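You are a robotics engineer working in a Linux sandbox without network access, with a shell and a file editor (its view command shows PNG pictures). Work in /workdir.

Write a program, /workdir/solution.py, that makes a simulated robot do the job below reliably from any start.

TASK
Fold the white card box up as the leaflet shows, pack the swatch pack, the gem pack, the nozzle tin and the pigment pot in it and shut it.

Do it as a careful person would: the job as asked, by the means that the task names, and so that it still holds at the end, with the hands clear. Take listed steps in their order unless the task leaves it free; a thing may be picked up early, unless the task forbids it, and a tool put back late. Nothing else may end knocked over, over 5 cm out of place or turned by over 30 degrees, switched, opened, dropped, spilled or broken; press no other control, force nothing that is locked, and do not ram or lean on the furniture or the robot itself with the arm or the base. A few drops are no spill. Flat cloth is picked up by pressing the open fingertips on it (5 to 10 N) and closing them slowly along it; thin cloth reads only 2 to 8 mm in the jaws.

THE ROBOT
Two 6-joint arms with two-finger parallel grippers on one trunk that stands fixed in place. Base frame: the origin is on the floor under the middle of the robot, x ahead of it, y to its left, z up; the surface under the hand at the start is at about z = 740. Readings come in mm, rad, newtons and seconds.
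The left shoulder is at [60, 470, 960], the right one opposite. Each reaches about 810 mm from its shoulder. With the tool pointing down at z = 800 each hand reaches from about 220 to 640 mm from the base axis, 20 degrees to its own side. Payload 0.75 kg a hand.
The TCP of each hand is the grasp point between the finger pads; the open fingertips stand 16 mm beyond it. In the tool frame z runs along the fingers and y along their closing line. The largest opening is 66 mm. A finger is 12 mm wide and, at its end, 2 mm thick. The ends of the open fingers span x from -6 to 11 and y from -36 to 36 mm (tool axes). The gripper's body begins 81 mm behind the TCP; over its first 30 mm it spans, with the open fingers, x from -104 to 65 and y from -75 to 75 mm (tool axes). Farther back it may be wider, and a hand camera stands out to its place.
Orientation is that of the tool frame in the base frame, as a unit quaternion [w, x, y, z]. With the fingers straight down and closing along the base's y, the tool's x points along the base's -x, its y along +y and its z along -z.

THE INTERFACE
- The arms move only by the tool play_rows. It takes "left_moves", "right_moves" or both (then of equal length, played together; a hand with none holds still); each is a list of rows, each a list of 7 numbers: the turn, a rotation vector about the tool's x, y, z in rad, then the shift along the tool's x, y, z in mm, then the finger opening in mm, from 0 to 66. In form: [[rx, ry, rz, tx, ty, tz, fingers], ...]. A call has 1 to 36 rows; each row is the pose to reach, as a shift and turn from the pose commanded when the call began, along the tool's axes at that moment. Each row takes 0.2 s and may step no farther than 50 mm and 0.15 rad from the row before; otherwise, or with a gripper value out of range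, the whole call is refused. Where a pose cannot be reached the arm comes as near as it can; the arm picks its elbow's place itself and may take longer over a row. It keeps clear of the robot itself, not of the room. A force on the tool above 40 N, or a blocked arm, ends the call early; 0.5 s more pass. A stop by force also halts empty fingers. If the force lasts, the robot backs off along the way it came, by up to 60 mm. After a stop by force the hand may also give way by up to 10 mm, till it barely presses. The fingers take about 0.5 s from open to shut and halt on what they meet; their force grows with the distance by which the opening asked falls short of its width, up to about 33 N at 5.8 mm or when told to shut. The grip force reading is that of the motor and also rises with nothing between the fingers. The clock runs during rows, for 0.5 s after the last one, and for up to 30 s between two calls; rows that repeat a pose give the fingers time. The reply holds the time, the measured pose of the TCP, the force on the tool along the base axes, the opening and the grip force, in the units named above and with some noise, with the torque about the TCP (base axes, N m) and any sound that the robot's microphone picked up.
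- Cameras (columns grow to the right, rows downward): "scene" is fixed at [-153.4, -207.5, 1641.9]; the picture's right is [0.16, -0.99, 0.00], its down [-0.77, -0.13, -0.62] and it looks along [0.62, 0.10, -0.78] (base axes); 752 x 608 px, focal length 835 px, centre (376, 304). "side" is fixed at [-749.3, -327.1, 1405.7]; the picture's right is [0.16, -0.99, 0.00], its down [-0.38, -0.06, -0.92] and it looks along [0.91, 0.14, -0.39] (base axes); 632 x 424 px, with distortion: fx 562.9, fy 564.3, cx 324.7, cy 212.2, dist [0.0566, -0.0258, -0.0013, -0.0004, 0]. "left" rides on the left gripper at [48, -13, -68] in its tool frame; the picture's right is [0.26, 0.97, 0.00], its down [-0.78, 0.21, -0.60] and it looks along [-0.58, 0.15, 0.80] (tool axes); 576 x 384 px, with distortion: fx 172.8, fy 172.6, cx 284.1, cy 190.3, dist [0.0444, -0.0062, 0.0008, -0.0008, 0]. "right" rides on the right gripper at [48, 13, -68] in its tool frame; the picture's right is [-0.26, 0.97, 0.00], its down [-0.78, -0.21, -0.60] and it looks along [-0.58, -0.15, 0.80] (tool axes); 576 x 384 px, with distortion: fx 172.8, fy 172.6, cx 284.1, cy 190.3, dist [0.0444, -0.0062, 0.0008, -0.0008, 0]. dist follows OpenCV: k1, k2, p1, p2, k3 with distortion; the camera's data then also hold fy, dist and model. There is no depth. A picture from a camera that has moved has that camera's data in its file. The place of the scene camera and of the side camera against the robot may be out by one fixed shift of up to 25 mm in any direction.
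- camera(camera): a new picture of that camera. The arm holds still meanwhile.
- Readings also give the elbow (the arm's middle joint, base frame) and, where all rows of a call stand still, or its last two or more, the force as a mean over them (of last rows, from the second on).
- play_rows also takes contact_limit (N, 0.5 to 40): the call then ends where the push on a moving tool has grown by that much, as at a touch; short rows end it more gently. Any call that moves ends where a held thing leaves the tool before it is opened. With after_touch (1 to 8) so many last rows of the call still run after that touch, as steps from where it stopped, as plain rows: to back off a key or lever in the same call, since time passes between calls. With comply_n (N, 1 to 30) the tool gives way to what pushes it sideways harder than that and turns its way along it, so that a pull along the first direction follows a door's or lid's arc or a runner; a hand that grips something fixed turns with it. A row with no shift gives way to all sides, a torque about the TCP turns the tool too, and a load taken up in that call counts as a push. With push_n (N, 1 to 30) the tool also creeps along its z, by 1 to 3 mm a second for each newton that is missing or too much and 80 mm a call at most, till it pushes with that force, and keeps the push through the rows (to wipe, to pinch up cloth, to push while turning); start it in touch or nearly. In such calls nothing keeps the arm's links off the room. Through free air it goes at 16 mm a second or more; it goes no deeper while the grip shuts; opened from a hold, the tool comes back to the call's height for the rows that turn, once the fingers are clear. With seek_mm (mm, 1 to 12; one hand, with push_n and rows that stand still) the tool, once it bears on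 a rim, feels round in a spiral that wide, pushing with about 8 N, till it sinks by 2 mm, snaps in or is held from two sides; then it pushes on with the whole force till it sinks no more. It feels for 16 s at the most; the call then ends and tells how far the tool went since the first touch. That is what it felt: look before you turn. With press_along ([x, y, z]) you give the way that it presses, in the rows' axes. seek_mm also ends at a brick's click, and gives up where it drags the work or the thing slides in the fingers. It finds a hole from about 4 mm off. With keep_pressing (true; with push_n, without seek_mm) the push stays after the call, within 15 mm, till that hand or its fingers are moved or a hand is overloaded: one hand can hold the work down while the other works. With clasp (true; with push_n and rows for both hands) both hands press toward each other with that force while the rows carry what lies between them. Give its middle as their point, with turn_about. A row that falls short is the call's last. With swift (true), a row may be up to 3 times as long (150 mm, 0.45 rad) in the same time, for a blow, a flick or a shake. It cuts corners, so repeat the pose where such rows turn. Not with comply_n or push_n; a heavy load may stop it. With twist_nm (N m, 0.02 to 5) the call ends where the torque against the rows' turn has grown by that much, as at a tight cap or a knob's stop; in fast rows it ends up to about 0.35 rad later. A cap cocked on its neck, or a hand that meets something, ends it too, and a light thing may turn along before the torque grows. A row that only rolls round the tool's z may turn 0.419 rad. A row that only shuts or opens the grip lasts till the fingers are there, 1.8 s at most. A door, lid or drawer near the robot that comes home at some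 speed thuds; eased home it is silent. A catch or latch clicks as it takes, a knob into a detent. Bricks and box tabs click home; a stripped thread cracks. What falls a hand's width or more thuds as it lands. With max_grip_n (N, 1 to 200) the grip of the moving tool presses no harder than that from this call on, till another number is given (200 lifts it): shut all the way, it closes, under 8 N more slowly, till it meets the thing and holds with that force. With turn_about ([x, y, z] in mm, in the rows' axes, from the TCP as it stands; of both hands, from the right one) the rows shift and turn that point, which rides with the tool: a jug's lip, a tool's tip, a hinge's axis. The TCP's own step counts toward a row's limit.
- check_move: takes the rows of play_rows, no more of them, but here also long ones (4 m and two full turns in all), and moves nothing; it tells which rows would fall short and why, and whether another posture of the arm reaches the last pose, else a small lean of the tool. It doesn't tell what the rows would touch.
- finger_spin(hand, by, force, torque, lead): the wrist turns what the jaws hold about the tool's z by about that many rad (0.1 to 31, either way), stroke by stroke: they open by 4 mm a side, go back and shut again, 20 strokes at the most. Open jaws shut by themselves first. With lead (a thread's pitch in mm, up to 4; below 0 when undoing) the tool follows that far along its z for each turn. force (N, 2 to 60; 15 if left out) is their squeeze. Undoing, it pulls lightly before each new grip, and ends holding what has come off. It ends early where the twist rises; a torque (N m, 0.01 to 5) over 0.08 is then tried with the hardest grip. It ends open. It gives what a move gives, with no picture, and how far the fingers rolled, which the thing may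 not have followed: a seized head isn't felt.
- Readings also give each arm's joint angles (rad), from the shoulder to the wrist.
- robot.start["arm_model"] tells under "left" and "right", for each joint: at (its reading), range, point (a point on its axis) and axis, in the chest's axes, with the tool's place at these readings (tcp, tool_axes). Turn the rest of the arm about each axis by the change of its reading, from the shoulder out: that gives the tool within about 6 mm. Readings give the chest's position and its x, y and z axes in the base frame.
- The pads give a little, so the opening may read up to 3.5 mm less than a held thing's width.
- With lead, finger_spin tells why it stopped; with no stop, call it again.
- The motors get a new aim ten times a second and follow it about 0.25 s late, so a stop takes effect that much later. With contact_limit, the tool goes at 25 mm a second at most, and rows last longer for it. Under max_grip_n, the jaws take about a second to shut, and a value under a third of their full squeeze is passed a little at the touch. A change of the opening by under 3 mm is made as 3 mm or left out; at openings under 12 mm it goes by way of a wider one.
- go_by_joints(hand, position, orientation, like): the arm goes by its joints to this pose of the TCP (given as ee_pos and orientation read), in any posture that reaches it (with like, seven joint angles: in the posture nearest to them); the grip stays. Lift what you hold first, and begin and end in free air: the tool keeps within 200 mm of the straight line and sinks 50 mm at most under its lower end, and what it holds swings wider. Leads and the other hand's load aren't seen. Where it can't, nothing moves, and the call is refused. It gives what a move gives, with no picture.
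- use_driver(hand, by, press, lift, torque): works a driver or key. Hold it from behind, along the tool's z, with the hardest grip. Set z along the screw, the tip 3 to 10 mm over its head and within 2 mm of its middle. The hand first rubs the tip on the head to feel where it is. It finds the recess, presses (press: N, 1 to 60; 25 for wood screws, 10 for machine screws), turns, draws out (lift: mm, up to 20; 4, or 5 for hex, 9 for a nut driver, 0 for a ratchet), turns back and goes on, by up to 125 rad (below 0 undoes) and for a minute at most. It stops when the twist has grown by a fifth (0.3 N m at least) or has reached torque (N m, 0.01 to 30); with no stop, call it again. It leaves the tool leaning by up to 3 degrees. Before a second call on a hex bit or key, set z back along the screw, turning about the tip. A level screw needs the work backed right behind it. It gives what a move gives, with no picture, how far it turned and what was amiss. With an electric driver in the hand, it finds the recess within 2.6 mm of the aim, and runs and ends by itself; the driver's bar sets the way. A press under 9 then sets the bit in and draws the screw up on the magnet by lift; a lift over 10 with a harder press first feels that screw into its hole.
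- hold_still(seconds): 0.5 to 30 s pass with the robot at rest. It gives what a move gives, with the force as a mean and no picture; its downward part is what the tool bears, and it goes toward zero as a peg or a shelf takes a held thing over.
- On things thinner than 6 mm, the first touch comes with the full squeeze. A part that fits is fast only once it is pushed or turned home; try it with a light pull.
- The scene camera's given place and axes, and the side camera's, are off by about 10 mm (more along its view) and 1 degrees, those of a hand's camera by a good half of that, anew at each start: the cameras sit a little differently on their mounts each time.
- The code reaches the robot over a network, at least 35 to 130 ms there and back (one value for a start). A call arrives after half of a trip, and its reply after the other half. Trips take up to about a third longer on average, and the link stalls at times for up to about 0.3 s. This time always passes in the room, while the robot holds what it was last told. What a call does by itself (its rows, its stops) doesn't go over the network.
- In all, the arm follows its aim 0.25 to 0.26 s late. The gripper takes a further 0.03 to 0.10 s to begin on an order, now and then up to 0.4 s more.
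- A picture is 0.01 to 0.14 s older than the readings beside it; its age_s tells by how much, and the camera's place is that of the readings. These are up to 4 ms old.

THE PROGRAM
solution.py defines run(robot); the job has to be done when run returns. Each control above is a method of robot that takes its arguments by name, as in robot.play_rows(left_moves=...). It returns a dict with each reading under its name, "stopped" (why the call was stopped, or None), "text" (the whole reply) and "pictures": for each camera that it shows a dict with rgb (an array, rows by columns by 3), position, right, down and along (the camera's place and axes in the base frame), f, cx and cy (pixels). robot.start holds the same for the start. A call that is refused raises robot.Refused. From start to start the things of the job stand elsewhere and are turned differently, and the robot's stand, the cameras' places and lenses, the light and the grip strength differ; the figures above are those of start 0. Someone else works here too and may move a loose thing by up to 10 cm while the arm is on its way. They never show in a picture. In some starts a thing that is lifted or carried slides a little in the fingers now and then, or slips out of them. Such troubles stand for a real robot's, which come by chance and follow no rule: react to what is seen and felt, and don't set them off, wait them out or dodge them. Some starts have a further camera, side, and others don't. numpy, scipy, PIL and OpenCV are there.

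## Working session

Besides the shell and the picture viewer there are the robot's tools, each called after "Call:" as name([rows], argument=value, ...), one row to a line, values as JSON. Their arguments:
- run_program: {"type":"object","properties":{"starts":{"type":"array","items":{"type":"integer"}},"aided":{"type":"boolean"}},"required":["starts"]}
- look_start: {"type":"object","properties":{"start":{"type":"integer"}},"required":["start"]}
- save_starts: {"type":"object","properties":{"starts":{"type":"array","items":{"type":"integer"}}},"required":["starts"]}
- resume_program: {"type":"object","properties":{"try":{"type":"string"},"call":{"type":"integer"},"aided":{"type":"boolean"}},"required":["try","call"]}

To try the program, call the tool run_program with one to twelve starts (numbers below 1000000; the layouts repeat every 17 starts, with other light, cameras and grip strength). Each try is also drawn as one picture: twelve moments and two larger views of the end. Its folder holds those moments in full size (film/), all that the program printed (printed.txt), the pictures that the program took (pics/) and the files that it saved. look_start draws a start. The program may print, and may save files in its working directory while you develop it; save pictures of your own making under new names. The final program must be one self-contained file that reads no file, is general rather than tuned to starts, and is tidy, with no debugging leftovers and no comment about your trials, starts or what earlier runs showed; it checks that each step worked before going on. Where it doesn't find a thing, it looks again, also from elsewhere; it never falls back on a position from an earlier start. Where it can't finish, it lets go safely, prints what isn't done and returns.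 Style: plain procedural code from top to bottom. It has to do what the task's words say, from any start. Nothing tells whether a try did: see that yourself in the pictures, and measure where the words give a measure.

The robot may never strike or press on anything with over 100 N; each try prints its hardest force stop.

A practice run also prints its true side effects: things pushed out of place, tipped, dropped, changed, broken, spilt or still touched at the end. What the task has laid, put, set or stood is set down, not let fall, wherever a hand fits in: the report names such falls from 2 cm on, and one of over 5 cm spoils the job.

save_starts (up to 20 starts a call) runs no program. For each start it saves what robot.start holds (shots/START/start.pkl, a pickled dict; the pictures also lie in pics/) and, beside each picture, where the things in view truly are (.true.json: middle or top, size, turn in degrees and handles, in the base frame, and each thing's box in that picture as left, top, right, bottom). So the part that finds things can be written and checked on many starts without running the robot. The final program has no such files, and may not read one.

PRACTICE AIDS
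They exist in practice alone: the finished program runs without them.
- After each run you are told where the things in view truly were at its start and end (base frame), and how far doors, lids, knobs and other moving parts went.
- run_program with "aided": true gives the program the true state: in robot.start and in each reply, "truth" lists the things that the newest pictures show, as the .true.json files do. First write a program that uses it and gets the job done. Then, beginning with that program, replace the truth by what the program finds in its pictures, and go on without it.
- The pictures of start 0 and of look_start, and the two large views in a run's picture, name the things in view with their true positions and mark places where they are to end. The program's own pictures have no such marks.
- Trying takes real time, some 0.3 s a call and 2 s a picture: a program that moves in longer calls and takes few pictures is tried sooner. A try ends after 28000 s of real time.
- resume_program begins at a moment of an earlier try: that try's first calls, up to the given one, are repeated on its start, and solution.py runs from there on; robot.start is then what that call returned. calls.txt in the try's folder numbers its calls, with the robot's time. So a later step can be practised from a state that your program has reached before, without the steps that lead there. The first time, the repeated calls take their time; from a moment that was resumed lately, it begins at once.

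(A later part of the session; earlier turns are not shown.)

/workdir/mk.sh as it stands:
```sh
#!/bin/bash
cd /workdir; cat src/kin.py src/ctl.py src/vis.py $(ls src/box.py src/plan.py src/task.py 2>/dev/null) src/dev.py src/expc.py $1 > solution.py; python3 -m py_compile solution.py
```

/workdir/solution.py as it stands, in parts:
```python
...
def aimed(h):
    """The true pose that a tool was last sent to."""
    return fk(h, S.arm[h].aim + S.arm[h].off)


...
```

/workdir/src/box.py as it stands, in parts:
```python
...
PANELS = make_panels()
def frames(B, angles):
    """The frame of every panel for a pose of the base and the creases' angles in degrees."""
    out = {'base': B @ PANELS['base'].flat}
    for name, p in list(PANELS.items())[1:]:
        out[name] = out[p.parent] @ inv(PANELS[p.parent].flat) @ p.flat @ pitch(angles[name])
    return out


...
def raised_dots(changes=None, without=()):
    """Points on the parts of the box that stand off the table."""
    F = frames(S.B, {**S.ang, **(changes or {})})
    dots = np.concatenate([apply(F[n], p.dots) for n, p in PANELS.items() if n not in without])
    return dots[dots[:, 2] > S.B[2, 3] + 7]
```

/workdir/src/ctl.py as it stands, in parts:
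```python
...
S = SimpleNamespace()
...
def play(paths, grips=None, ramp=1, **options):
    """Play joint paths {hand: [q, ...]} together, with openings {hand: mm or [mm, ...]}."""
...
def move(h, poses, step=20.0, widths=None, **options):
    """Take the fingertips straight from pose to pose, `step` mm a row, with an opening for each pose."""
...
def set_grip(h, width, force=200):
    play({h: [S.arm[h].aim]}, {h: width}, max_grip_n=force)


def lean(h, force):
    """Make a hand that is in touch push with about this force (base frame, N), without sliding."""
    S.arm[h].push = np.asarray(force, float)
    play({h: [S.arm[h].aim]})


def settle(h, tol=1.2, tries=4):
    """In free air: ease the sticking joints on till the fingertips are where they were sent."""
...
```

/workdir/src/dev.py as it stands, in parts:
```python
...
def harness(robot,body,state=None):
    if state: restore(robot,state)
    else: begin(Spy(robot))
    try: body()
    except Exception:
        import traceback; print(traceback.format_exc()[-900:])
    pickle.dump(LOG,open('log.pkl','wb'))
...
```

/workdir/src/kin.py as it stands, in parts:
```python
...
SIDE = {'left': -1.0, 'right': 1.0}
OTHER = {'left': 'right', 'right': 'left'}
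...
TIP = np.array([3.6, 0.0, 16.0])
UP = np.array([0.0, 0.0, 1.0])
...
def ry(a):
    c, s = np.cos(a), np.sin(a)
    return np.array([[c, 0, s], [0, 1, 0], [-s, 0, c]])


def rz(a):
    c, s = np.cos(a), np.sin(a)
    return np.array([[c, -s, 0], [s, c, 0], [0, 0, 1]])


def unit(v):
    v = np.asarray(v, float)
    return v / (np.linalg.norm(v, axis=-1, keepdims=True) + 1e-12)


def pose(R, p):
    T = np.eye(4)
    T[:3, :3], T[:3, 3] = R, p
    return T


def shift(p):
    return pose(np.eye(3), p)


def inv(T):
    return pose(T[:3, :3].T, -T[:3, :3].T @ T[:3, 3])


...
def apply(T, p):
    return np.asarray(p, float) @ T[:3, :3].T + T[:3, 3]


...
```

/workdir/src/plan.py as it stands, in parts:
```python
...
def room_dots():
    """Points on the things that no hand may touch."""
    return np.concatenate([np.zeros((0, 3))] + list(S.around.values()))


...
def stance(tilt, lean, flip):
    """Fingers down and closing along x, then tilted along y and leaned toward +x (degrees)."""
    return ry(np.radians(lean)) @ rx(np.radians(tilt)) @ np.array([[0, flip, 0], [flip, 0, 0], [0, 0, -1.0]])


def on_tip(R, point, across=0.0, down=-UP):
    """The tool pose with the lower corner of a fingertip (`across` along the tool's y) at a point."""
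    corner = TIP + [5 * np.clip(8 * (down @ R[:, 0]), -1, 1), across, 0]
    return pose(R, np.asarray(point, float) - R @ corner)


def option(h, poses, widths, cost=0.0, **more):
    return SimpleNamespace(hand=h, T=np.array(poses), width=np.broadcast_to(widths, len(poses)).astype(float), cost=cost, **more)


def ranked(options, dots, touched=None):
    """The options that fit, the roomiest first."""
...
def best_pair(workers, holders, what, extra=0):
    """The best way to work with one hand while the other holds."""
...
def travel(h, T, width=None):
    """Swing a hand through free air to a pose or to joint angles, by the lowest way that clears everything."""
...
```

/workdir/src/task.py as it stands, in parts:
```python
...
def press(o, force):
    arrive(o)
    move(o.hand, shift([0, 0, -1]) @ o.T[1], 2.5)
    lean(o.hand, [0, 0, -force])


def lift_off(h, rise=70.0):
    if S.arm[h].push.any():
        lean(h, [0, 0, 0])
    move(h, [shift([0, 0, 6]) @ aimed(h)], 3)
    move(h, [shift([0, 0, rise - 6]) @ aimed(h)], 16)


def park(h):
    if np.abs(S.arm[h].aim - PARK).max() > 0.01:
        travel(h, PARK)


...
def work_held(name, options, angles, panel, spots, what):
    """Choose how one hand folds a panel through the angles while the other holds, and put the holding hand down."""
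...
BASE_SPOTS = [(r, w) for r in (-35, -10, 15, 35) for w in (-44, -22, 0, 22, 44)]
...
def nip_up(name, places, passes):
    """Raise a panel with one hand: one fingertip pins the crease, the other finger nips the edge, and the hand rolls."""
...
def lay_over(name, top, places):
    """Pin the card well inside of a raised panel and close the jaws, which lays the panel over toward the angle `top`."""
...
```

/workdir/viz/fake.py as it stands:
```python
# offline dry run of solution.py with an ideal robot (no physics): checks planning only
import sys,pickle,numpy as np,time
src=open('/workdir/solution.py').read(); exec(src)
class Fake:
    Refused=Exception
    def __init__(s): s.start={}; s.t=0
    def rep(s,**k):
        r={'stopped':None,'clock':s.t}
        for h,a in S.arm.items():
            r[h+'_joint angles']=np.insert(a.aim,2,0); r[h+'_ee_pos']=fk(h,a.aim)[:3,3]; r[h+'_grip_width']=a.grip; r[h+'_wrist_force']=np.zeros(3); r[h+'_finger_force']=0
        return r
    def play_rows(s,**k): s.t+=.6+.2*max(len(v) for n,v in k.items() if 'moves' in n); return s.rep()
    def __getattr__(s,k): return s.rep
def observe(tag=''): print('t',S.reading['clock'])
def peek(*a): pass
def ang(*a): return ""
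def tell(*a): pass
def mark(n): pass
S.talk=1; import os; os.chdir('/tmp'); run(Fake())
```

Call:
resume_program(try="044_start8", call=411, aided=true)

```text
start 8: the program ran to its end; ended at 946 s after 140 calls; force stops 0; side effects: none; picture: runs/047_start8/film.png
truly, at the start (base frame, mm): white card box middle [451.0, -26.0, 741.0], turned -178.0 degrees; swatch pack middle [340.0, 253.0, 750.0], turned -175.0 degrees; white card box inside top [451.0, -28.0, 743.0], turned -178.0 degrees; gem pack middle [545.0, 210.0, 750.0], turned -103.0 degrees; nozzle tin middle [527.0, 305.0, 750.0], turned 120.0 degrees; pigment pot middle [620.0, 288.0, 751.0], turned -149.0 degrees; white card box right side middle [338.0, -31.0, 741.0], turned to -0.0 degrees (shut 90.0, open 0.0); white card box right back ear middle [343.0, -133.0, 741.0], turned to 0.0 degrees (shut 90.0, open 0.0); white card box right front ear middle [334.0, 72.0, 741.0], turned to -0.0 degrees (shut 90.0, open 0.0); white card box back wall middle [456.0, -129.0, 741.0], turned to -0.0 degrees (shut 90.0, open 0.0); white card box front wall middle [447.0, 77.0, 741.0], turned to -0.0 degrees (shut 90.0, open 0.0); white card box wall top middle [446.0, 107.0, 741.0], turned to -0.0 degrees (shut 90.0, open 0.0); white card box inner wall middle [445.0, 137.0, 741.0], turned to -0.0 degrees (shut 90.0, open 0.0); white card box right lid wing middle [358.0, -234.0, 741.0], turned to 0.0 degrees (shut 90.0, open 0.0); white card box left side middle [564.0, -21.0, 741.0], turned to -0.0 degrees (shut 90.0, open 0.0); white card box lid middle [460.0, -227.0, 741.0], turned to 0.0 degrees (shut 90.0, open 0.0)
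truly, at the end (base frame, mm): white card box middle [415.0, 29.0, 742.0], turned -175.0 degrees; swatch pack middle [340.0, 253.0, 750.0], turned -175.0 degrees; white card box inside top [415.0, 27.0, 743.0], turned -175.0 degrees; gem pack middle [545.0, 210.0, 750.0], turned -103.0 degrees; nozzle tin middle [527.0, 305.0, 750.0], turned 120.0 degrees; pigment pot middle [620.0, 288.0, 751.0], turned -149.0 degrees; white card box lid flap middle [438.0, -241.0, 764.0], turned to 94.1 degrees (shut 90.0, open 0.0); white card box lid middle [432.0, -172.0, 741.0], turned to 0.0 degrees (shut 90.0, open 0.0); white card box right lid wing middle [351.0, -182.0, 762.0], turned to 91.5 degrees (shut 90.0, open 0.0); white card box left lid wing middle [526.0, -167.0, 758.0], turned to 54.5 degrees (shut 90.0, open 0.0); white card box back wall middle [424.0, -74.0, 741.0], turned to -0.0 degrees (shut 90.0, open 0.0); white card box left back ear middle [479.0, -42.0, 769.0], turned to 84.0 degrees (shut 90.0, open 0.0); white card box right back ear middle [364.0, -52.0, 769.0], turned to 85.0 degrees (shut 90.0, open 0.0); white card box left side middle [501.0, 36.0, 768.0], turned to 89.0 degrees (shut 90.0, open 0.0); white card box right side middle [328.0, 21.0, 768.0], turned to 89.0 degrees (shut 90.0, open 0.0); white card box inner wall middle [409.0, 98.0, 769.0], turned to 93.4 degrees (shut 90.0, open 0.0)
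truly, parts that move: white card box right side turns from 90 (shut) to 0 (open) degrees: -0 at the start, -0 to 89.1 on the way, 89 at the end; white card box right back ear turns from 90 (shut) to 0 (open) degrees: 0 at the start, 0 to 85.4 on the way, 85 at the end; white card box right front ear turns from 90 (shut) to 0 (open) degrees: -0 at the start, -0 to 89.6 on the way, 89.6 at the end; white card box back wall turns from 90 (shut) to 0 (open) degrees: -0 at the start, -0.1 to -0 on the way, -0 at the end; white card box front wall turns from 90 (shut) to 0 (open) degrees: -0 at the start, -0 to 89.5 on the way, 89.5 at the end; white card box wall top turns from 90 (shut) to 0 (open) degrees: -0 at the start, -0 to 85.8 on the way, 85.8 at the end; white card box inner wall turns from 90 (shut) to 0 (open) degrees: -0 at the start, -0 to 93.4 on the way, 93.4 at the end; white card box right lid wing turns from 90 (shut) to 0 (open) degrees: 0 at the start, 0 to 158.8 on the way, 91.5 at the end
  pin left lid wing right (0, -1, 0) [20.9 13.8 99.  32.6]
  rolled 46.5 W-=48.0 box 421 20 742 -174 r -215,-96,20 miss 1.5,-1.1,1.8 F 0,-2,19 w42
  rolled 41.0 W-=62.3 box 422 19 742 -174 r -211,-93,19 miss 4.7,-0.4,3.4 F 2,-4,18 w41
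  rolled 35.0 W-=81.3 box 421 18 742 -174 r -211,-91,17 miss 4.5,-0.3,2.9 F -0,0,21 w33
[443]  t=791: [ 421.   16. -263.] S+=89 S-=89 B+=85 B-=84 bw=0 lid=0 W+=0 W-=43 flap=0
  pin left lid wing right (-10, -1, 0) [32.3 24.2 99.  23.6]
  over pin 27 w16.8 to 154 W-=102.0 box 413 20 742 -177 r -222,-62,10 miss -1.0,-0.3,3.0 F 2,-4,5 w16
[459]  t=812: [ 408.   21. -266.] S+=89 S-=89 B+=85 B-=84 bw=0 lid=0 W+=0 W-=54 flap=0
== mark W- call 459 t 812.2
  pin right lid wing right (0, -1, 0) [47.6 13.9 44.9 42.2]
  rolled 48.8 W+=50.3 box 408 21 742 -176 r -214,99,19 miss 1.8,3.5,0.7 F -4,11,25 w42
  rolled 39.8 W+=72.4 box 410 22 742 -176 r -215,93,18 miss 1.4,1.2,2.1 F -4,10,26 w37
  rolled 19.2 W+=112.9 box 408 22 742 -175 r -215,85,9 miss 0.9,-0.5,0.5 F -4,9,23 w14
[489]  t=858: [ 410.   23. -265.] S+=89 S-=89 B+=85 B-=84 top=85 in=93 bw=0 lid=0 W+=63 W-=54 flap=0
  pin right lid wing right (0, -1, 0) [60.3 29.1 85.3 32.5]
  over pin 39 w18.9 to 162 W+=158.8 box 410 23 742 -175 r -216,52,8 miss 0.1,2.0,1.1 F -3,9,22 w16
[505]  t=879: [ 413.   24. -265.] S+=89 S-=89 B+=85 B-=84 top=85 in=93 bw=0 lid=0 W+=91 W-=54 flap=0
== mark W+ call 505 t 878.8
  pin lid flap right (0, -1, 0) [52.8 13.7 99.  16.4]
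  rolled 45.0 flap=49.8 box 414 23 742 -175 r -288,-1,20 miss -3.1,-0.6,2.2 F -6,4,22 w42
  rolled 39.5 flap=71.6 box 414 24 742 -175 r -284,0,18 miss -1.6,0.1,2.6 F -5,4,22 w37
  rolled 24.5 flap=115.7 box 414 22 742 -175 r -276,1,9 miss 1.5,1.1,-1.5 F -2,1,18 w12
[534]  t=920: [ 414.   24. -265.] S+=89 S-=89 B+=85 B-=84 in=93 bw=0 lid=0 W+=91 W-=54 flap=64
  pin lid flap right (0, 1, 0) [66.9 44.7 95.9 28.1]
  over pin 41 w17.4 to 170 flap=162.2 box 414 24 742 -175 r -241,-1,7 miss -1.5,-1.3,1.4 F -7,7,23 w16
[551]  t=946: [ 415.   29. -265.] S+=89 S-=89 B+=85 B-=84 in=93 bw=0 lid=0 W+=91 W-=54 flap=94
== mark flap call 551 t 946.1
```

```bash
cd /workdir && head -24 runs/047_start8/printed.txt | cut -c1-150
```

```text
  pin left lid wing right (0, -1, 0) [20.9 13.8 99.  32.6]
  rolled 46.5 W-=48.0 box 421 20 742 -174 r -215,-96,20 miss 1.5,-1.1,1.8 F 0,-2,19 w42
  rolled 41.0 W-=62.3 box 422 19 742 -174 r -211,-93,19 miss 4.7,-0.4,3.4 F 2,-4,18 w41
  rolled 35.0 W-=81.3 box 421 18 742 -174 r -211,-91,17 miss 4.5,-0.3,2.9 F -0,0,21 w33
[443]  t=791: [ 421.   16. -263.] S+=89 S-=89 B+=85 B-=84 bw=0 lid=0 W+=0 W-=43 flap=0
  pin left lid wing right (-10, -1, 0) [32.3 24.2 99.  23.6]
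  over pin 27 w16.8 to 154 W-=102.0 box 413 20 742 -177 r -222,-62,10 miss -1.0,-0.3,3.0 F 2,-4,5 w16
[459]  t=812: [ 408.   21. -266.] S+=89 S-=89 B+=85 B-=84 bw=0 lid=0 W+=0 W-=54 flap=0
== mark W- call 459 t 812.2
  pin right lid wing right (0, -1, 0) [47.6 13.9 44.9 42.2]
  rolled 48.8 W+=50.3 box 408 21 742 -176 r -214,99,19 miss 1.8,3.5,0.7 F -4,11,25 w42
  rolled 39.8 W+=72.4 box 410 22 742 -176 r -215,93,18 miss 1.4,1.2,2.1 F -4,10,26 w37
  rolled 19.2 W+=112.9 box 408 22 742 -175 r -215,85,9 miss 0.9,-0.5,0.5 F -4,9,23 w14
[489]  t=858: [ 410.   23. -265.] S+=89 S-=89 B+=85 B-=84 top=85 in=93 bw=0 lid=0 W+=63 W-=54 flap=0
  pin right lid wing right (0, -1, 0) [60.3 29.1 85.3 32.5]
  over pin 39 w18.9 to 162 W+=158.8 box 410 23 742 -175 r -216,52,8 miss 0.1,2.0,1.1 F -3,9,22 w16
[505]  t=879: [ 413.   24. -265.] S+=89 S-=89 B+=85 B-=84 top=85 in=93 bw=0 lid=0 W+=91 W-=54 flap=0
== mark W+ call 505 t 878.8
  pin lid flap right (0, -1, 0) [52.8 13.7 99.  16.4]
  rolled 45.0 flap=49.8 box 414 23 742 -175 r -288,-1,20 miss -3.1,-0.6,2.2 F -6,4,22 w42
  rolled 39.5 flap=71.6 box 414 24 742 -175 r -284,0,18 miss -1.6,0.1,2.6 F -5,4,22 w37
  rolled 24.5 flap=115.7 box 414 22 742 -175 r -276,1,9 miss 1.5,1.1,-1.5 F -2,1,18 w12
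[534]  t=920: [ 414.   24. -265.] S+=89 S-=89 B+=85 B-=84 in=93 bw=0 lid=0 W+=91 W-=54 flap=64
  pin lid flap right (0, 1, 0) [66.9 44.7 95.9 28.1]
```

```bash
cd /workdir && cat >> src/task.py <<'E'


def lid_shape(total):
    back = min(0.62 * total, 90)
    return {'back wall': back, 'lid': total - back}


def raise_lid():
    """Take the lid by a wing and lift it, so that it stays well off the table."""
    totals = [0, 0, 12, 25, 40, 55, 67, 78]
    shapes = [lid_shape(t) for t in totals]
    options = []
    for side, s in (('right', 1), ('left', -1)):
        wing = side + ' lid wing'
        for along in (-15, 0):
            for flip in (1, -1):
                for h in SIDE:
                    spots = [apply(frames(S.B, {**S.ang, **a})[wing], [24, s * along, 0]) for a in shapes]
                    turns = [S.B[:3, :3] @ ry(np.radians(max(0.3 * t, t - 48))) @ rz(s * np.pi / 2) @ stance(0, -3, flip) for t in totals]
                    poses = [pose(R, p - R @ TIP) for R, p in zip(turns, spots)]
                    options.append(option(h, [shift(60 * UP) @ poses[0]] + poses[1:], [30, 30] + [3] * 6, tag=(side, along, flip)))
    o = work_held(['base', 'right lid wing', 'left lid wing'], options, shapes, 'base', BASE_SPOTS, 'raise the lid')
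    h = o.hand
    move(h, o.T[1], 3)
    set_grip(h, 0)
    tell(h, 'pinch '+ang(h,'W+','W-','bw','lid','flap'))
    move(h, o.T[2:], 8)
    S.robot.hold_still(seconds=3)
    tell(h, 'up '+ang('scene','W+','W-','bw','lid','flap'))
    move(h, o.T[[6, 5, 4]], 10)
    set_grip(h, 30)
    move(h, o.T[4] @ shift([0, 0, -60]), 12)
    S.ang.update(lid_shape(42))
    return h


def shut_lid():
    """One hand holds the front wall down while the other pushes the lid over from behind and presses it home."""
    now = S.ang['back wall'] + S.ang['lid']
    path = [(now, 175, 30), (now, 175, 30), (now, 120, 22), (55, 120, 3), (75, 110, 0), (95, 75, 0), (115, 55, 0), (135, 55, 0), (150, 60, 0), (162, 66, 0), (172, 73, 0), (180, 80, 0)]
    shapes = [lid_shape(t) if t > now else {} for t, _, _ in path]
    spots = [apply(frames(S.B, {**S.ang, **a})['lid'], [r, 0, -1.5 - gap]) for a, (_, r, gap) in zip(shapes, path)]
    spots[0] = spots[0] + 70 * UP
    options = []
    for h in SIDE:
        for way in (-40, -20, 0, 20, 40):
            for tilt in (45, 55):
                for flip in (1, -1):
                    R = S.B[:3, :3] @ rz(np.radians(way)) @ ry(-np.radians(tilt)) @ rz(np.pi / 2) @ stance(0, 0, flip)
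                    options.append(option(h, [pose(R, p - R @ TIP) for p in spots], 0, abs(way) / 60 + (55 - tilt) / 30, tag=(way, tilt, flip)))
    swept = [raised_dots(a) for a in shapes]
    pushers = ranked(options, [np.concatenate([raised_dots(a, without=('lid', 'lid flap')), room_dots()]) for a in shapes], swept)
    holders = []
    for h in SIDE:
        for w in (-30, 0, 30):
            for tilt in (30, 40):
                for way in (-20, 0, 20):
                    for flip in (1, -1):
                        T = S.B @ on_tip(rz(np.radians(way)) @ stance(0, tilt, flip), [74, w, 56.5])
                        holders.append(option(h, [shift(50 * UP) @ T, T], 0, abs(way) / 40 + abs(w) / 100, tag=(w, tilt, way, flip)))
    push, hold = best_pair(pushers, ranked(holders, room_dots()), 'shut the lid')
    h = push.hand
    park(h)
    press(hold, 18)
    travel(h, push.T[0], 0)
    def t(n): tell(h, n+' '+ang('scene','W+','W-','bw','lid','flap'))
    move(h, push.T[1:4], 10); t('55')
    move(h, push.T[4:6], 8); t('95')
    move(h, push.T[6:8], 6); t('135'); mark('135'); S.robot.camera(camera=hold.hand)
    for k in range(8,12):
        move(h, push.T[k], 3); t(str(path[k][0])); S.robot.camera(camera=hold.hand)
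    lean(h, 10 * unit(S.B[:3, :3] @ [0.3, 0, -1])); t('lean')
    S.robot.hold_still(seconds=3)
    lift_off(h); t('off')
    lift_off(hold.hand)
E
cat > src/exp8.py <<'E'
def body():
    S.talk=1
    lay_over('left lid wing',162,(0,-15,15)); observe(); mark('wings')
    h=raise_lid(); lift_off(OTHER[h]); observe(); mark('raised')
    shut_lid(); observe()
def run(robot): harness(robot,body,'/workdir/runs/047_start8/state_flap.pkl')
E
./mk.sh src/exp8.py && python3 viz/fake.py
```

```text
  pin left lid wing right (-10, -1, 15) [34.5 24.2 99.   9. ]
t 19.4
  pair raise the lid right ('right', -15, -1) [24.  86.9 76.5  2.1] hold [ 10.3 -44.7   4.5] [-0.3 -0.  -1. ] 26.0 [67.1 57.5 99.  13.3] gap 19
t 50.8
  pair shut the lid right (0, 45, -1) [64.5 26.1 99.  25.6] hold [74.  -0.  56.5] [-0.6  0.  -0.8] 0.0 [54.3 67.3 99.  44.3] gap 54
t 90.99999999999997
```

Call:
resume_program(try="047_start8", call=551, aided=true)

```text
start 8: the program ran to its end; ended at 1053 s after 80 calls; force stops 0; side effects: none; picture: runs/048_start8/film.png
truly, at the start (base frame, mm): white card box middle [451.0, -26.0, 741.0], turned -178.0 degrees; swatch pack middle [340.0, 253.0, 750.0], turned -175.0 degrees; white card box inside top [451.0, -28.0, 743.0], turned -178.0 degrees; gem pack middle [545.0, 210.0, 750.0], turned -103.0 degrees; nozzle tin middle [527.0, 305.0, 750.0], turned 120.0 degrees; pigment pot middle [620.0, 288.0, 751.0], turned -149.0 degrees; white card box right side middle [338.0, -31.0, 741.0], turned to -0.0 degrees (shut 90.0, open 0.0); white card box right back ear middle [343.0, -133.0, 741.0], turned to 0.0 degrees (shut 90.0, open 0.0); white card box right front ear middle [334.0, 72.0, 741.0], turned to -0.0 degrees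 (shut 90.0, open 0.0); white card box back wall middle [456.0, -129.0, 741.0], turned to -0.0 degrees (shut 90.0, open 0.0); white card box front wall middle [447.0, 77.0, 741.0], turned to -0.0 degrees (shut 90.0, open 0.0); white card box wall top middle [446.0, 107.0, 741.0], turned to -0.0 degrees (shut 90.0, open 0.0); white card box inner wall middle [445.0, 137.0, 741.0], turned to -0.0 degrees (shut 90.0, open 0.0); white card box right lid wing middle [358.0, -234.0, 741.0], turned to 0.0 degrees (shut 90.0, open 0.0); white card box left side middle [564.0, -21.0, 741.0], turned to -0.0 degrees (shut 90.0, open 0.0); white card box lid middle [460.0, -227.0, 741.0], turned to 0.0 degrees (shut 90.0, open 0.0)
truly, at the end (base frame, mm): white card box middle [413.0, 29.0, 741.0], turned -176.0 degrees; swatch pack middle [340.0, 253.0, 750.0], turned -175.0 degrees; white card box inside top [413.0, 28.0, 743.0], turned -176.0 degrees; gem pack middle [545.0, 210.0, 750.0], turned -103.0 degrees; nozzle tin middle [527.0, 305.0, 750.0], turned 120.0 degrees; pigment pot middle [620.0, 288.0, 751.0], turned -149.0 degrees; white card box wall top middle [407.0, 103.0, 795.0], turned to 85.7 degrees (shut 90.0, open 0.0); white card box inner wall middle [407.0, 99.0, 769.0], turned to 93.5 degrees (shut 90.0, open 0.0); white card box front wall middle [407.0, 106.0, 768.0], turned to 89.5 degrees (shut 90.0, open 0.0); white card box right side middle [326.0, 23.0, 768.0], turned to 89.1 degrees (shut 90.0, open 0.0); white card box right back ear middle [361.0, -50.0, 768.0], turned to 85.5 degrees (shut 90.0, open 0.0); white card box left back ear middle [476.0, -42.0, 768.0], turned to 84.3 degrees (shut 90.0, open 0.0); white card box left side middle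 [499.0, 36.0, 768.0], turned to 89.1 degrees (shut 90.0, open 0.0); white card box back wall middle [420.0, -72.0, 751.0], turned to 21.9 degrees (shut 90.0, open 0.0); white card box lid middle [427.0, -163.0, 787.0], turned to -0.7 degrees (shut 90.0, open 0.0); white card box right lid wing middle [346.0, -165.0, 807.0], turned to 91.5 degrees (shut 90.0, open 0.0)
truly, parts that move: white card box right side turns from 90 (shut) to 0 (open) degrees: -0 at the start, -0 to 89.1 on the way, 89.1 at the end; white card box right back ear turns from 90 (shut) to 0 (open) degrees: 0 at the start, 0 to 87.2 on the way, 85.5 at the end; white card box right front ear turns from 90 (shut) to 0 (open) degrees: -0 at the start, -0 to 89.6 on the way, 89.6 at the end; white card box back wall turns from 90 (shut) to 0 (open) degrees: -0 at the start, -0.1 to 59.1 on the way, 21.9 at the end; white card box front wall turns from 90 (shut) to 0 (open) degrees: -0 at the start, -0 to 90.5 on the way, 89.5 at the end; white card box wall top turns from 90 (shut) to 0 (open) degrees: -0 at the start, -0 to 85.8 on the way, 85.7 at the end; white card box inner wall turns from 90 (shut) to 0 (open) degrees: -0 at the start, -0 to 93.5 on the way, 93.5 at the end; white card box right lid wing turns from 90 (shut) to 0 (open) degrees: 0 at the start, 0 to 158.8 on the way, 91.5 at the end
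  pin left lid wing right (-10, -1, 15) [34.5 24.2 99.   9. ]
  over pin 33 w16.7 to 162 W-=145.9 box 414 29 742 -175 r -206,-58,10 miss 0.2,-3.4,2.3 F -0,-5,9 w16
[567]  t=970: [ 412.   31. -266.] S+=89 S-=89 F-=89 B+=85 B-=84 bw=0 lid=0 W+=91 W-=83 flap=94
== mark wings call 567 t 969.9
  pair raise the lid right ('right', -15, -1) [22.7 86.9 72.6  2.1] hold [ 10.4 -20.7   4.5] [-0.3  0.1 -1. ] 26.0 [65.4 57.5 99.  10.6] gap 21
  pinch lid=0.0 W+=91.9 flap=94.1 box 412 30 741 -176 r -201,81,26 miss -0.3,0.1,0.3 F -1,0,4 w2
  up bw=59.1 lid=7.6 W+=93.3 flap=94.1 box 412 30 741 -176 r -107,81,120 miss -3.4,-0.8,4.0 F -10,6,3 w2
[592]  t=1008: [ 412.   30. -266.] S+=89 S-=89 B+=85 B-=84 fw=89 top=85 in=93 bw=21 W+=91 flap=94
== mark raised call 592 t 1008.2
  pair shut the lid right (0, 45, -1) [61.  26.1 99.  25.6] hold [74.  -0.  56.5] [-0.6  0.  -0.8] 0.0 [56.3 67.3 99.  43. ] gap 54
  55 bw=24.5 lid=0.1 W+=91.5 W-=83.6 flap=94.6 box 412 30 741 -176 r -194,2,128 miss -0.7,2.4,1.0 F 0,0,-3 w0
  95 bw=24.5 lid=0.1 W+=91.5 W-=83.6 box 412 30 741 -176 r -99,1,123 miss -0.3,1.4,1.5 F -3,4,1 w0
  135 bw=21.9 lid=-0.7 W+=91.5 box 412 30 741 -176 r -45,1,95 miss -0.3,1.1,1.0 F -3,4,2 w0
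== mark 135 call 605 t 1034.4
  150 bw=21.9 lid=-0.7 W+=91.5 box 412 30 741 -176 r -25,1,88 miss 0.2,0.7,2.2 F -4,4,1 w0
  162 bw=21.9 lid=-0.7 W+=91.5 box 413 30 741 -176 r -14,0,78 miss -0.2,0.5,1.9 F -5,2,1 w0
  172 bw=21.9 lid=-0.7 W+=91.5 box 413 30 741 -176 r -4,1,68 miss 0.5,0.7,1.7 F -3,3,2 w0
  180 bw=21.9 lid=-0.7 W+=91.5 box 413 30 741 -176 r 3,1,58 miss -0.1,0.8,1.5 F -4,4,2 w0
  lean bw=21.9 lid=-0.7 W+=91.5 box 413 30 741 -176 r 3,6,42 miss -0.9,5.6,-14.2 F -1,2,2 w0
  off bw=21.9 lid=-0.7 W+=91.5 box 413 30 741 -176 r 5,3,127 miss 2.1,3.2,0.9 F 0,0,-3 w0
[631]  t=1053: [ 413.   29. -266.] S+=89 S-=89 B+=85 B-=84 fw=89 top=85 in=93 bw=21 lid=0 W+=91
```

```bash
cd /workdir && python3 - <<'E'
s=open('src/task.py').read()
s=s.replace("path = [(now, 175, 30), (now, 175, 30), (now, 120, 22), (55, 120, 3),","path = [(now, 170, 34), (now, 170, 34), (now, 125, 34), (55, 120, 6),")
s=s.replace("S.ang.update(lid_shape(42))","S.ang.update({'back wall': 22, 'lid': 0})")
s=s.replace("spots[0] = spots[0] + 70 * UP","spots[0] = spots[0] + 100 * UP")
open('src/task.py','w').write(s)
E
cat > src/exp8.py <<'E'
def body():
    S.talk=1; S.ang['lid']=0
    shut_lid(); observe()
def run(robot): harness(robot,body,'/workdir/runs/048_start8/state_raised.pkl')
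E
./mk.sh src/exp8.py && python3 viz/fake.py
```

```text
  pair shut the lid right (0, 45, 1) [61.6 33.9 99.  10.5] hold [74.  -0.  56.5] [-0.6  0.  -0.8] 0.0 [56.3 67.3 99.  43. ] gap 64
t 42.00000000000001
```

Call:
resume_program(try="048_start8", call=592, aided=true)

```text
start 8: the program ran to its end; ended at 1051 s after 32 calls; force stops 1, the hardest at 40 N; side effects: kit box lid is still touched; kit box flap is still touched; picture: runs/049_start8/film.png
truly, at the start (base frame, mm): white card box middle [451.0, -26.0, 741.0], turned -178.0 degrees; swatch pack middle [340.0, 253.0, 750.0], turned -175.0 degrees; white card box inside top [451.0, -28.0, 743.0], turned -178.0 degrees; gem pack middle [545.0, 210.0, 750.0], turned -103.0 degrees; nozzle tin middle [527.0, 305.0, 750.0], turned 120.0 degrees; pigment pot middle [620.0, 288.0, 751.0], turned -149.0 degrees; white card box right side middle [338.0, -31.0, 741.0], turned to -0.0 degrees (shut 90.0, open 0.0); white card box right back ear middle [343.0, -133.0, 741.0], turned to 0.0 degrees (shut 90.0, open 0.0); white card box right front ear middle [334.0, 72.0, 741.0], turned to -0.0 degrees (shut 90.0, open 0.0); white card box back wall middle [456.0, -129.0, 741.0], turned to -0.0 degrees (shut 90.0, open 0.0); white card box front wall middle [447.0, 77.0, 741.0], turned to -0.0 degrees (shut 90.0, open 0.0); white card box wall top middle [446.0, 107.0, 741.0], turned to -0.0 degrees (shut 90.0, open 0.0); white card box inner wall middle [445.0, 137.0, 741.0], turned to -0.0 degrees (shut 90.0, open 0.0); white card box right lid wing middle [358.0, -234.0, 741.0], turned to 0.0 degrees (shut 90.0, open 0.0); white card box left side middle [564.0, -21.0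, 741.0], turned to -0.0 degrees (shut 90.0, open 0.0); white card box lid middle [460.0, -227.0, 741.0], turned to 0.0 degrees (shut 90.0, open 0.0)
truly, at the end (base frame, mm): white card box middle [419.0, 35.0, 741.0], turned -173.0 degrees; swatch pack middle [340.0, 253.0, 750.0], turned -175.0 degrees; white card box inside top [419.0, 34.0, 743.0], turned -173.0 degrees; gem pack middle [545.0, 210.0, 750.0], turned -103.0 degrees; nozzle tin middle [527.0, 305.0, 750.0], turned 120.0 degrees; pigment pot middle [620.0, 288.0, 751.0], turned -149.0 degrees; white card box wall top middle [410.0, 107.0, 794.0], turned to 90.8 degrees (shut 90.0, open 0.0); white card box lid flap middle [411.0, 99.0, 818.0], turned to 96.5 degrees (shut 90.0, open 0.0); white card box lid middle [420.0, 28.0, 817.0], turned to 70.4 degrees (shut 90.0, open 0.0); white card box front wall middle [410.0, 111.0, 768.0], turned to 90.5 degrees (shut 90.0, open 0.0); white card box inner wall middle [410.0, 104.0, 768.0], turned to 89.3 degrees (shut 90.0, open 0.0); white card box left lid wing middle [501.0, 48.0, 799.0], turned to 87.7 degrees (shut 90.0, open 0.0); white card box back wall middle [429.0, -40.0, 768.0], turned to 91.1 degrees (shut 90.0, open 0.0); white card box left back ear middle [486.0, -21.0, 768.0], turned to 108.0 degrees (shut 90.0, open 0.0); white card box right lid wing middle [338.0, 27.0, 799.0], turned to 91.5 degrees (shut 90.0, open 0.0); white card box right back ear middle [369.0, -36.0, 768.0], turned to 108.1 degrees (shut 90.0, open 0.0)
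truly, parts that move: white card box right side turns from 90 (shut) to 0 (open) degrees: -0 at the start, -0 to 89 on the way, 89 at the end; white card box right back ear turns from 90 (shut) to 0 (open) degrees: 0 at the start, 0 to 113.4 on the way, 108.1 at the end; white card box right front ear turns from 90 (shut) to 0 (open) degrees: -0 at the start, -0 to 89.6 on the way, 89.6 at the end; white card box back wall turns from 90 (shut) to 0 (open) degrees: -0 at the start, -0 to 91.3 on the way, 91.1 at the end; white card box front wall turns from 90 (shut) to 0 (open) degrees: -0 at the start, -0 to 90.5 on the way, 90.5 at the end; white card box wall top turns from 90 (shut) to 0 (open) degrees: -0 at the start, -0 to 90.8 on the way, 90.8 at the end; white card box inner wall turns from 90 (shut) to 0 (open) degrees: -0 at the start, -0 to 93.5 on the way, 89.3 at the end; white card box right lid wing turns from 90 (shut) to 0 (open) degrees: 0 at the start, 0 to 93.3 on the way, 91.5 at the end
  pair shut the lid right (0, 45, 1) [61.6 33.9 99.  10.5] hold [74.  -0.  56.5] [-0.6  0.  -0.8] 0.0 [56.3 67.3 99.  43. ] gap 64
  55 bw=46.3 lid=5.0 W+=91.5 W-=83.6 flap=94.1 box 412 30 742 -176 r -196,1,125 miss -0.0,1.3,-0.1 F -0,0,-4 w0
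  95 bw=76.7 lid=7.6 W+=91.5 W-=83.6 flap=94.1 box 412 30 742 -176 r -100,1,124 miss -1.1,1.0,1.8 F -4,4,2 w0
  135 bw=90.5 lid=35.8 W+=91.5 W-=83.6 flap=94.1 box 412 30 743 -176 r -48,-2,94 miss -3.8,-2.2,0.2 F -6,4,2 w0
== mark 135 call 607 t 1038.4
  150 bw=90.5 lid=55.9 W+=91.5 W-=87.1 flap=94.1 box 413 30 742 -176 r -29,-3,88 miss -3.7,-2.8,2.4 F -7,4,2 w0
  162 bw=90.5 lid=69.8 W+=91.5 W-=87.4 flap=94.1 box 413 30 742 -176 r -16,-2,79 miss -1.7,-2.3,2.9 F -6,4,3 w0
  172 bw=90.6 lid=70.8 W+=91.5 W-=87.5 flap=94.6 box 413 30 741 -175 r -9,-7,80 miss -4.1,-7.0,13.7 F -15,9,13 w0
  180 bw=91.2 lid=70.2 W+=91.5 W-=87.5 flap=96.6 box 417 34 741 -173 r -2,-14,81 miss -5.9,-13.7,24.5 F -24,12,20 w0
  lean bw=91.3 lid=70.2 W+=91.5 W-=87.5 flap=96.8 box 418 35 741 -173 r -2,-15,80 miss -5.0,-14.6,24.1 F -26,10,29 w0
   ## 624 stops so far 1, the hardest at 40 N
   ## 624 stopped in row 1 (right hand): the force on the tool passed its limit 
Traceback (most recent call last):
  File "solution.py", line 1146, in harness
    try: body()
         ~~~~^^
  File "solution.py", line 1189, in body
    shut_lid(); observe()
    ~~~~~~~~^^
  File "solution.py", line 1104, in shut_lid
    lift_off(h); t('off')
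    ~~~~~~~~^^^
  File "solution.py", line 768, in lift_off
    lean(h, [0, 0, 0])
    ~~~~^^^^^^^^^^^^^^
  File "solution.py", line 276, in lean
    play({h: [S.arm[h].aim]})
    ~~~~^^^^^^^^^^^^^^^^^^^^^
  File "solution.py", line 239, in play
    raise Trouble(fault)
<run_path>.Trouble: stopped in row 1 (right hand): the force on the tool passed its limit at 40 N (the readings are from after the stop); the commanded pose is now the measured one
```

```bash
cd /workdir && python3 - <<'E'
s=open('src/task.py').read()
s=s.replace("""            for tilt in (30, 40):
                for way in (-20, 0, 20):
                    for flip in (1, -1):
                        T = S.B @ on_tip(rz(np.radians(way)) @ stance(0, tilt, flip), [74, w, 56.5])""","""            for tilt in (30, 35):
                for way in (-10, 0, 10):
                    for flip in (1, -1):
                        T = S.B @ on_tip(rz(np.radians(way + 90)) @ stance(tilt, 0, flip), [72.5, w, 56.5])""")
i=s.index("    move(h, push.T[1:4], 10); t('55')")
s=s[:i]+'''    move(h, push.T[1:6], 10)
    move(h, push.T[6:9], 6); t('150'); S.robot.camera(camera=hold.hand)
    move(h, push.T[9], 3); t('162'); S.robot.camera(camera=hold.hand)
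    move(h, push.T[10], 3); t('172'); S.robot.camera(camera=hold.hand); mark('172')
    S.arm[hold.hand].push=np.zeros(3); move(hold.hand, [aimed(hold.hand) @ shift([0,0,-d]) for d in (8,60)], 10); t('free')
    move(h, push.T[11], 3); t('180'); S.robot.camera(camera=hold.hand)
    lean(h, 10 * unit(S.B[:3, :3] @ [0.3, 0, -1])); t('lean')
    S.robot.hold_still(seconds=3); S.robot.camera(camera=hold.hand)
    lift_off(h); t('off'); S.robot.camera(camera=hold.hand)
'''
open('src/task.py','w').write(s)
E
./mk.sh src/exp8.py && python3 viz/fake.py; python3 - <<'E'
exec(open('/workdir/solution.py').read())
print(rz(np.radians(90)) @ stance(30, 0, 1))
E
```

```text
  pair shut the lid right (0, 45, 1) [61.6 33.9 99.  10.5] hold [68.2 -0.  59. ] [-0.5  0.  -0.9] 0.0 [57.5 75.6 99.  46.2] gap 48
t 36.800000000000004
[[-0.9  0.  -0.5]
 [ 0.   1.   0. ]
 [ 0.5  0.  -0.9]]
```

Call:
resume_program(try="048_start8", call=592, aided=true)

```text
start 8: the program ran to its end; ended at 1050 s after 35 calls; force stops 0; side effects: kit box lid is still touched; picture: runs/050_start8/film.png
truly, at the start (base frame, mm): white card box middle [451.0, -26.0, 741.0], turned -178.0 degrees; swatch pack middle [340.0, 253.0, 750.0], turned -175.0 degrees; white card box inside top [451.0, -28.0, 743.0], turned -178.0 degrees; gem pack middle [545.0, 210.0, 750.0], turned -103.0 degrees; nozzle tin middle [527.0, 305.0, 750.0], turned 120.0 degrees; pigment pot middle [620.0, 288.0, 751.0], turned -149.0 degrees; white card box right side middle [338.0, -31.0, 741.0], turned to -0.0 degrees (shut 90.0, open 0.0); white card box right back ear middle [343.0, -133.0, 741.0], turned to 0.0 degrees (shut 90.0, open 0.0); white card box right front ear middle [334.0,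 72.0, 741.0], turned to -0.0 degrees (shut 90.0, open 0.0); white card box back wall middle [456.0, -129.0, 741.0], turned to -0.0 degrees (shut 90.0, open 0.0); white card box front wall middle [447.0, 77.0, 741.0], turned to -0.0 degrees (shut 90.0, open 0.0); white card box wall top middle [446.0, 107.0, 741.0], turned to -0.0 degrees (shut 90.0, open 0.0); white card box inner wall middle [445.0, 137.0, 741.0], turned to -0.0 degrees (shut 90.0, open 0.0); white card box right lid wing middle [358.0, -234.0, 741.0], turned to 0.0 degrees (shut 90.0, open 0.0); white card box left side middle [564.0, -21.0, 741.0], turned to -0.0 degrees (shut 90.0, open 0.0); white card box lid middle [460.0, -227.0, 741.0], turned to 0.0 degrees (shut 90.0, open 0.0)
truly, at the end (base frame, mm): white card box middle [410.0, 49.0, 742.0], turned -174.0 degrees; swatch pack middle [340.0, 253.0, 750.0], turned -175.0 degrees; white card box inside top [410.0, 47.0, 743.0], turned -174.0 degrees; gem pack middle [545.0, 210.0, 750.0], turned -103.0 degrees; nozzle tin middle [527.0, 305.0, 750.0], turned 120.0 degrees; pigment pot middle [620.0, 288.0, 751.0], turned -149.0 degrees; white card box lid middle [414.0, 12.0, 844.0], turned to 56.6 degrees (shut 90.0, open 0.0); white card box lid flap middle [408.0, 77.0, 878.0], turned to 94.0 degrees (shut 90.0, open 0.0); white card box wall top middle [403.0, 122.0, 795.0], turned to 85.9 degrees (shut 90.0, open 0.0); white card box right lid wing middle [331.0, 21.0, 832.0], turned to 91.5 degrees (shut 90.0, open 0.0); white card box front wall middle [403.0, 125.0, 768.0], turned to 89.5 degrees (shut 90.0, open 0.0); white card box inner wall middle [404.0, 118.0, 769.0], turned to 93.3 degrees (shut 90.0, open 0.0); white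 card box left lid wing middle [495.0, 37.0, 832.0], turned to 86.5 degrees (shut 90.0, open 0.0); white card box back wall middle [418.0, -33.0, 768.0], turned to 78.4 degrees (shut 90.0, open 0.0); white card box right back ear middle [360.0, -30.0, 768.0], turned to 88.9 degrees (shut 90.0, open 0.0); white card box left back ear middle [475.0, -19.0, 768.0], turned to 88.9 degrees (shut 90.0, open 0.0)
truly, parts that move: white card box right side turns from 90 (shut) to 0 (open) degrees: -0 at the start, -0 to 89.5 on the way, 89.5 at the end; white card box right back ear turns from 90 (shut) to 0 (open) degrees: 0 at the start, 0 to 92.7 on the way, 88.9 at the end; white card box right front ear turns from 90 (shut) to 0 (open) degrees: -0 at the start, -0 to -0 on the way, -0 at the end; white card box back wall turns from 90 (shut) to 0 (open) degrees: -0 at the start, -0 to 90.6 on the way, 78.4 at the end; white card box front wall turns from 90 (shut) to 0 (open) degrees: -0 at the start, -0 to 90.5 on the way, 89.5 at the end; white card box wall top turns from 90 (shut) to 0 (open) degrees: -0 at the start, -0 to 86.6 on the way, 85.9 at the end; white card box inner wall turns from 90 (shut) to 0 (open) degrees: -0 at the start, -0 to 93.5 on the way, 93.3 at the end; white card box right lid wing turns from 90 (shut) to 0 (open) degrees: 0 at the start, 0 to 91.5 on the way, 91.5 at the end
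  pair shut the lid right (0, 45, 1) [61.6 33.9 99.  10.5] hold [68.2 -0.  59. ] [-0.5  0.  -0.9] 0.0 [57.5 75.6 99.  46.2] gap 48
  150 bw=90.5 lid=55.3 W+=91.5 W-=87.1 flap=94.1 box 412 30 742 -176 r -29,-3,89 miss -3.5,-3.2,2.9 F -7,4,3 w0
  162 bw=90.6 lid=61.4 W+=91.5 W-=87.2 flap=95.2 box 413 31 741 -175 r -20,-6,86 miss -6.1,-6.1,9.0 F -16,9,10 w0
  172 bw=90.5 lid=79.2 W+=91.5 W-=87.7 flap=115.2 box 415 32 741 -174 r -7,-5,71 miss -2.2,-4.7,4.9 F -7,4,4 w0
== mark 172 call 610 t 1038.0
  free bw=90.4 lid=80.2 W+=91.5 W-=87.7 flap=96.9 box 413 34 741 -174 r -4,-2,71 miss 0.2,-2.5,4.2 F -4,3,3 w0
  180 bw=90.5 lid=89.0 W+=91.5 W-=87.9 flap=94.0 box 412 40 741 -174 r 4,-1,61 miss 0.5,-1.3,4.3 F -5,3,5 w0
  lean bw=90.4 lid=92.3 W+=91.5 W-=88.0 flap=94.0 box 412 41 741 -174 r 7,2,56 miss 3.7,1.7,0.1 F -4,3,11 w0
  off bw=78.5 lid=56.7 W+=91.5 W-=86.5 flap=94.0 box 410 49 742 -174 r 5,3,127 miss 1.7,3.1,1.3 F -1,1,-2 w0
[627]  t=1050: [ 410.   49. -264.] B+=88 B-=88 fw=89 top=85 in=93 bw=78 lid=56 W+=91 W-=86 flap=94
```

```bash
cd /workdir
python3 - <<'E'
s=open('src/task.py').read()
i=s.index('def shut_lid():')
s=s[:i]+'''def astride(slope, bend, on_lid, on_flap):
    """Pose and opening that put one fingertip on the lid and the other on its flap (box frame), so far from their corner."""
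    F = frames(np.eye(4), {**S.ang, 'back wall': 90, 'lid': 90 - slope, 'lid flap': bend})
    a, b = apply(F['lid'], [PANELS['lid'].length - on_lid, 0, -1.5]), apply(F['lid flap'], [on_flap, 0, -1.5])
    return (a + b) / 2, np.degrees(np.arctan2(a[2] - b[2], b[0] - a[0])), np.linalg.norm(b - a)


def shut_lid():
    """One hand pushes the lid over and then backs the box; the other holds the front wall, then tucks the flap in and presses the lid home."""
    now, rest = S.ang['back wall'] + S.ang['lid'], S.ang['lid flap']
    path = [(now, 170, 34), (now, 170, 34), (now, 125, 34), (55, 120, 6), (75, 110, 0), (95, 75, 0), (115, 55, 0), (130, 55, 0), (143, 55, 0)]
    shapes = [lid_shape(t) if t > now else {} for t, _, _ in path]
    spots = [apply(frames(S.B, {**S.ang, **a})['lid'], [r, 0, -1.5 - gap]) for a, (_, r, gap) in zip(shapes, path)]
    spots[0] = spots[0] + 100 * UP
    spots += list(apply(S.B, [(-70, 0, 95), (-98, 0, 68), (-92, 0, 43), (-81.6, 0, 43)]))
    shapes += shapes[-1:] * 4
    options = []
    for h in SIDE:
        for tilt in (45, 55):
            for flip in (1, -1):
                turns = [S.B[:3, :3] @ ry(-np.radians(tilt if k < 5 else 55)) @ rz(np.pi / 2) @ stance(0, 0, flip) for k in range(len(spots))]
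                options.append(option(h, [pose(R, p - R @ TIP) for R, p in zip(turns, spots)], [0] * 10 + [25, 50, 50], tag=(tilt, flip)))
    pushers = ranked(options, [np.concatenate([raised_dots(a, without=('lid', 'lid flap', 'back wall')), room_dots()]) for a in shapes], [raised_dots(a) for a in shapes])
    holders = []
    for h in SIDE:
        for way in (-20, 0, 20):
            for flip in (1, -1):
                T = S.B @ on_tip(rz(np.radians(way)) @ stance(0, 40, flip), [74, 0, 56.5])
                holders.append(option(h, [shift(50 * UP) @ T, T], 0, abs(way) / 40, tag=(way, flip)))
    push, hold = best_pair(pushers, ranked(holders, room_dots()), 'shut the lid')
    h, g = push.hand, hold.hand
    rows = [astride(*r) for r in ((43, rest - 8, 18, 42), (32, rest - 8, 18, 39), (31, 90, 18, 36), (28, 108, 18, 35), (19, 108, 18, 34), (13.5, 106, 18, 27))]
    rear = [apply(frames(np.eye(4), {**S.ang, 'back wall': 90, 'lid': 90 - slope})['lid'], [125, 0, -1.5]) for slope in (13, 12, 5, -0.5)]
    rows += [(p + w / 2 * np.array([np.cos(np.radians(t)), 0, -np.sin(np.radians(t))]), t, w) for p, t, w in zip(rear, (25, 0, 0, 0), (36, 30, 12, 6))]
    tucks = []
    for flip in (1, -1):
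        for tilt in (-15, 0, 15):
            poses = [S.B @ pose(stance(tilt, t, flip), p - stance(tilt, t, flip) @ TIP) for p, t, _ in rows]
            tucks.append(option(g, [poses[0] @ shift([0, 0, -40])] + poses, [r[2] for r in rows[:1] + rows], abs(tilt) / 20, tag=(tilt, flip)))
    tuck = best_pair(ranked(tucks, room_dots()), [option(h, push.T[8:9], 0, score=0, margins=0)], 'tuck the flap')[0]
    park(h)
    press(hold, 18)
    travel(h, push.T[0], 0)
    def t(n): tell(h, n+' '+ang('scene','W-','bw','lid','flap')); tell(g)
    move(h, push.T[1:6], 10)
    move(h, push.T[6:9], 6); t('over'); mark('pushed')
    S.arm[g].push = np.zeros(3)
    move(g, [shift(8 * UP) @ hold.T[1], S.B @ shift([45, 0, 25]) @ inv(S.B) @ hold.T[1], S.B @ shift([45, 0, 0]) @ inv(S.B) @ tuck.T[0], tuck.T[0]], 14, [0, 0, 50, tuck.width[0]])
    settle(g)
    move(g, tuck.T[1:3], 4, tuck.width[1:3]); t('taken')
    move(h, push.T[9:12], 10, push.width[9:12])
    move(h, push.T[12], 3); t('backed'); S.robot.camera(camera=g); mark('backed')
    for k,f in ((3,3),(4,5),(5,5),(6,5),(7,2),(8,0),(9,0),(10,0)):
        S.arm[h].push, S.arm[g].push = f * S.B[:3, 0], -f * S.B[:3, 0]
        play({h: [S.arm[h].aim]})
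        move(g, tuck.T[k], 3, tuck.width[k])
        if k in (4,5,6,8,10): t(str(k)); S.robot.camera(camera=g)
    lean(g, [0, 0, -8])
    S.robot.hold_still(seconds=4); t('pressed')
    move(h, push.T[[11, 10]], 10)
    lift_off(g, 90); t('off')
'''
open('src/task.py','w').write(s)
E
cat > src/exp8.py <<'E'
def body():
    pl=(0,-15,15)
    for k in range(2):
        if S.ang['left lid wing']<86: lay_over('left lid wing',162,pl); observe()
    nip_up('lid flap',(0,-20,20),3); observe(); mark('wings')
    h=raise_lid(); lift_off(OTHER[h]); S.ang['lid']=0; observe(); mark('raised')
    S.talk=1; shut_lid(); observe()
def run(robot): harness(robot,body,'/workdir/runs/047_start8/state_W+.pkl')
E
./mk.sh src/exp8.py && python3 viz/fake.py
```

```text
  pin left lid wing right (-10, -1, 0) [46.9 24.2 99.   9. ]
t 22.0
  pin lid flap right (0, -1, 0) [52.8 13.7 99.  14.8]
t 53.8
  pair raise the lid right ('right', -15, -1) [29.3 86.9 74.5 20.6] hold [ 10.3 -44.7   4.5] [-0.3 -0.  -1. ] 26.0 [65.6 57.5 99.  13.2] gap 20
t 84.19999999999996
  pair shut the lid right (45, 1) [78.3 26.7 99.   3.2] hold [74.  -0.  56.5] [-0.6  0.  -0.8] 0.0 [53.3 67.3 99.  48. ] gap 95
Traceback (most recent call last):
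  File "<string>", line 1168, in harness
  File "<string>", line 1215, in body
  File "<string>", line 1106, in shut_lid
  File "<string>", line 716, in best_pair
Trouble: no two postures fit to tuck the flap
```

```bash
cd /workdir && cp solution.py /tmp/keep.py && sed -i 's|^    tuck = best_pair(ranked(tucks|    ranked(tucks, room_dots()); print([(o.tag,o.margins,arm_gaps(g,o.T,o.width,push.T[8:9],np.zeros(1)).round()) for o in tucks], [r[1:] for r in rows])\n&|' solution.py && python3 viz/fake.py | tail -7 | head -2; cp /tmp/keep.py solution.py
```

```text
Traceback (most recent call last):
  File "<string>", line 1169, in harness
```

```bash
cd /workdir && sed -i 's|^    tuck = best_pair(ranked(tucks|    ranked(tucks, room_dots()); [print(o.tag,o.margins,arm_gaps(g,o.T,o.width,push.T[8:9],np.zeros(1)).round()) for o in tucks]; print(np.array([r[1:] for r in rows]).T)\n&|' solution.py && python3 viz/fake.py | tail -15 | head -9; cp /tmp/keep.py solution.py
```

```text
(-15, 1) [-482.3  -99.   -99.   -99. ] [[-19.  -9.  22.  67.  70.  67.  63.  57.  21.  16.  21.]]
(0, 1) [-14.8 -99.  -99.  -99. ] [[-17.  -6.  24.  69.  73.  70.  66.  59.  26.  12.  17.]]
(15, 1) [-47.1 -99.  -99.  -99. ] [[-18.  -8.  23.  66.  69.  67.  62.  56.  19.  17.  22.]]
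(-15, -1) [-483.2  -99.   -99.   -99. ] [[-18.  -8.  23.  66.  69.  67.  62.  56.  19.  17.  22.]]
(0, -1) [-511.1  -99.   -99.   -99. ] [[-17.  -6.  24.  69.  73.  70.  66.  59.  26.  12.  17.]]
(15, -1) [-543.8  -99.   -99.   -99. ] [[-19.  -9.  22.  67.  70.  67.  63.  57.  21.  16.  21.]]
[[-13.4  -3.1  31.5  48.3  56.4  53.2  25.    0.    0.    0. ]
 [ 57.7  54.8  42.3  36.3  35.4  30.3  36.   30.   12.    6. ]]
Traceback (most recent call last):
```

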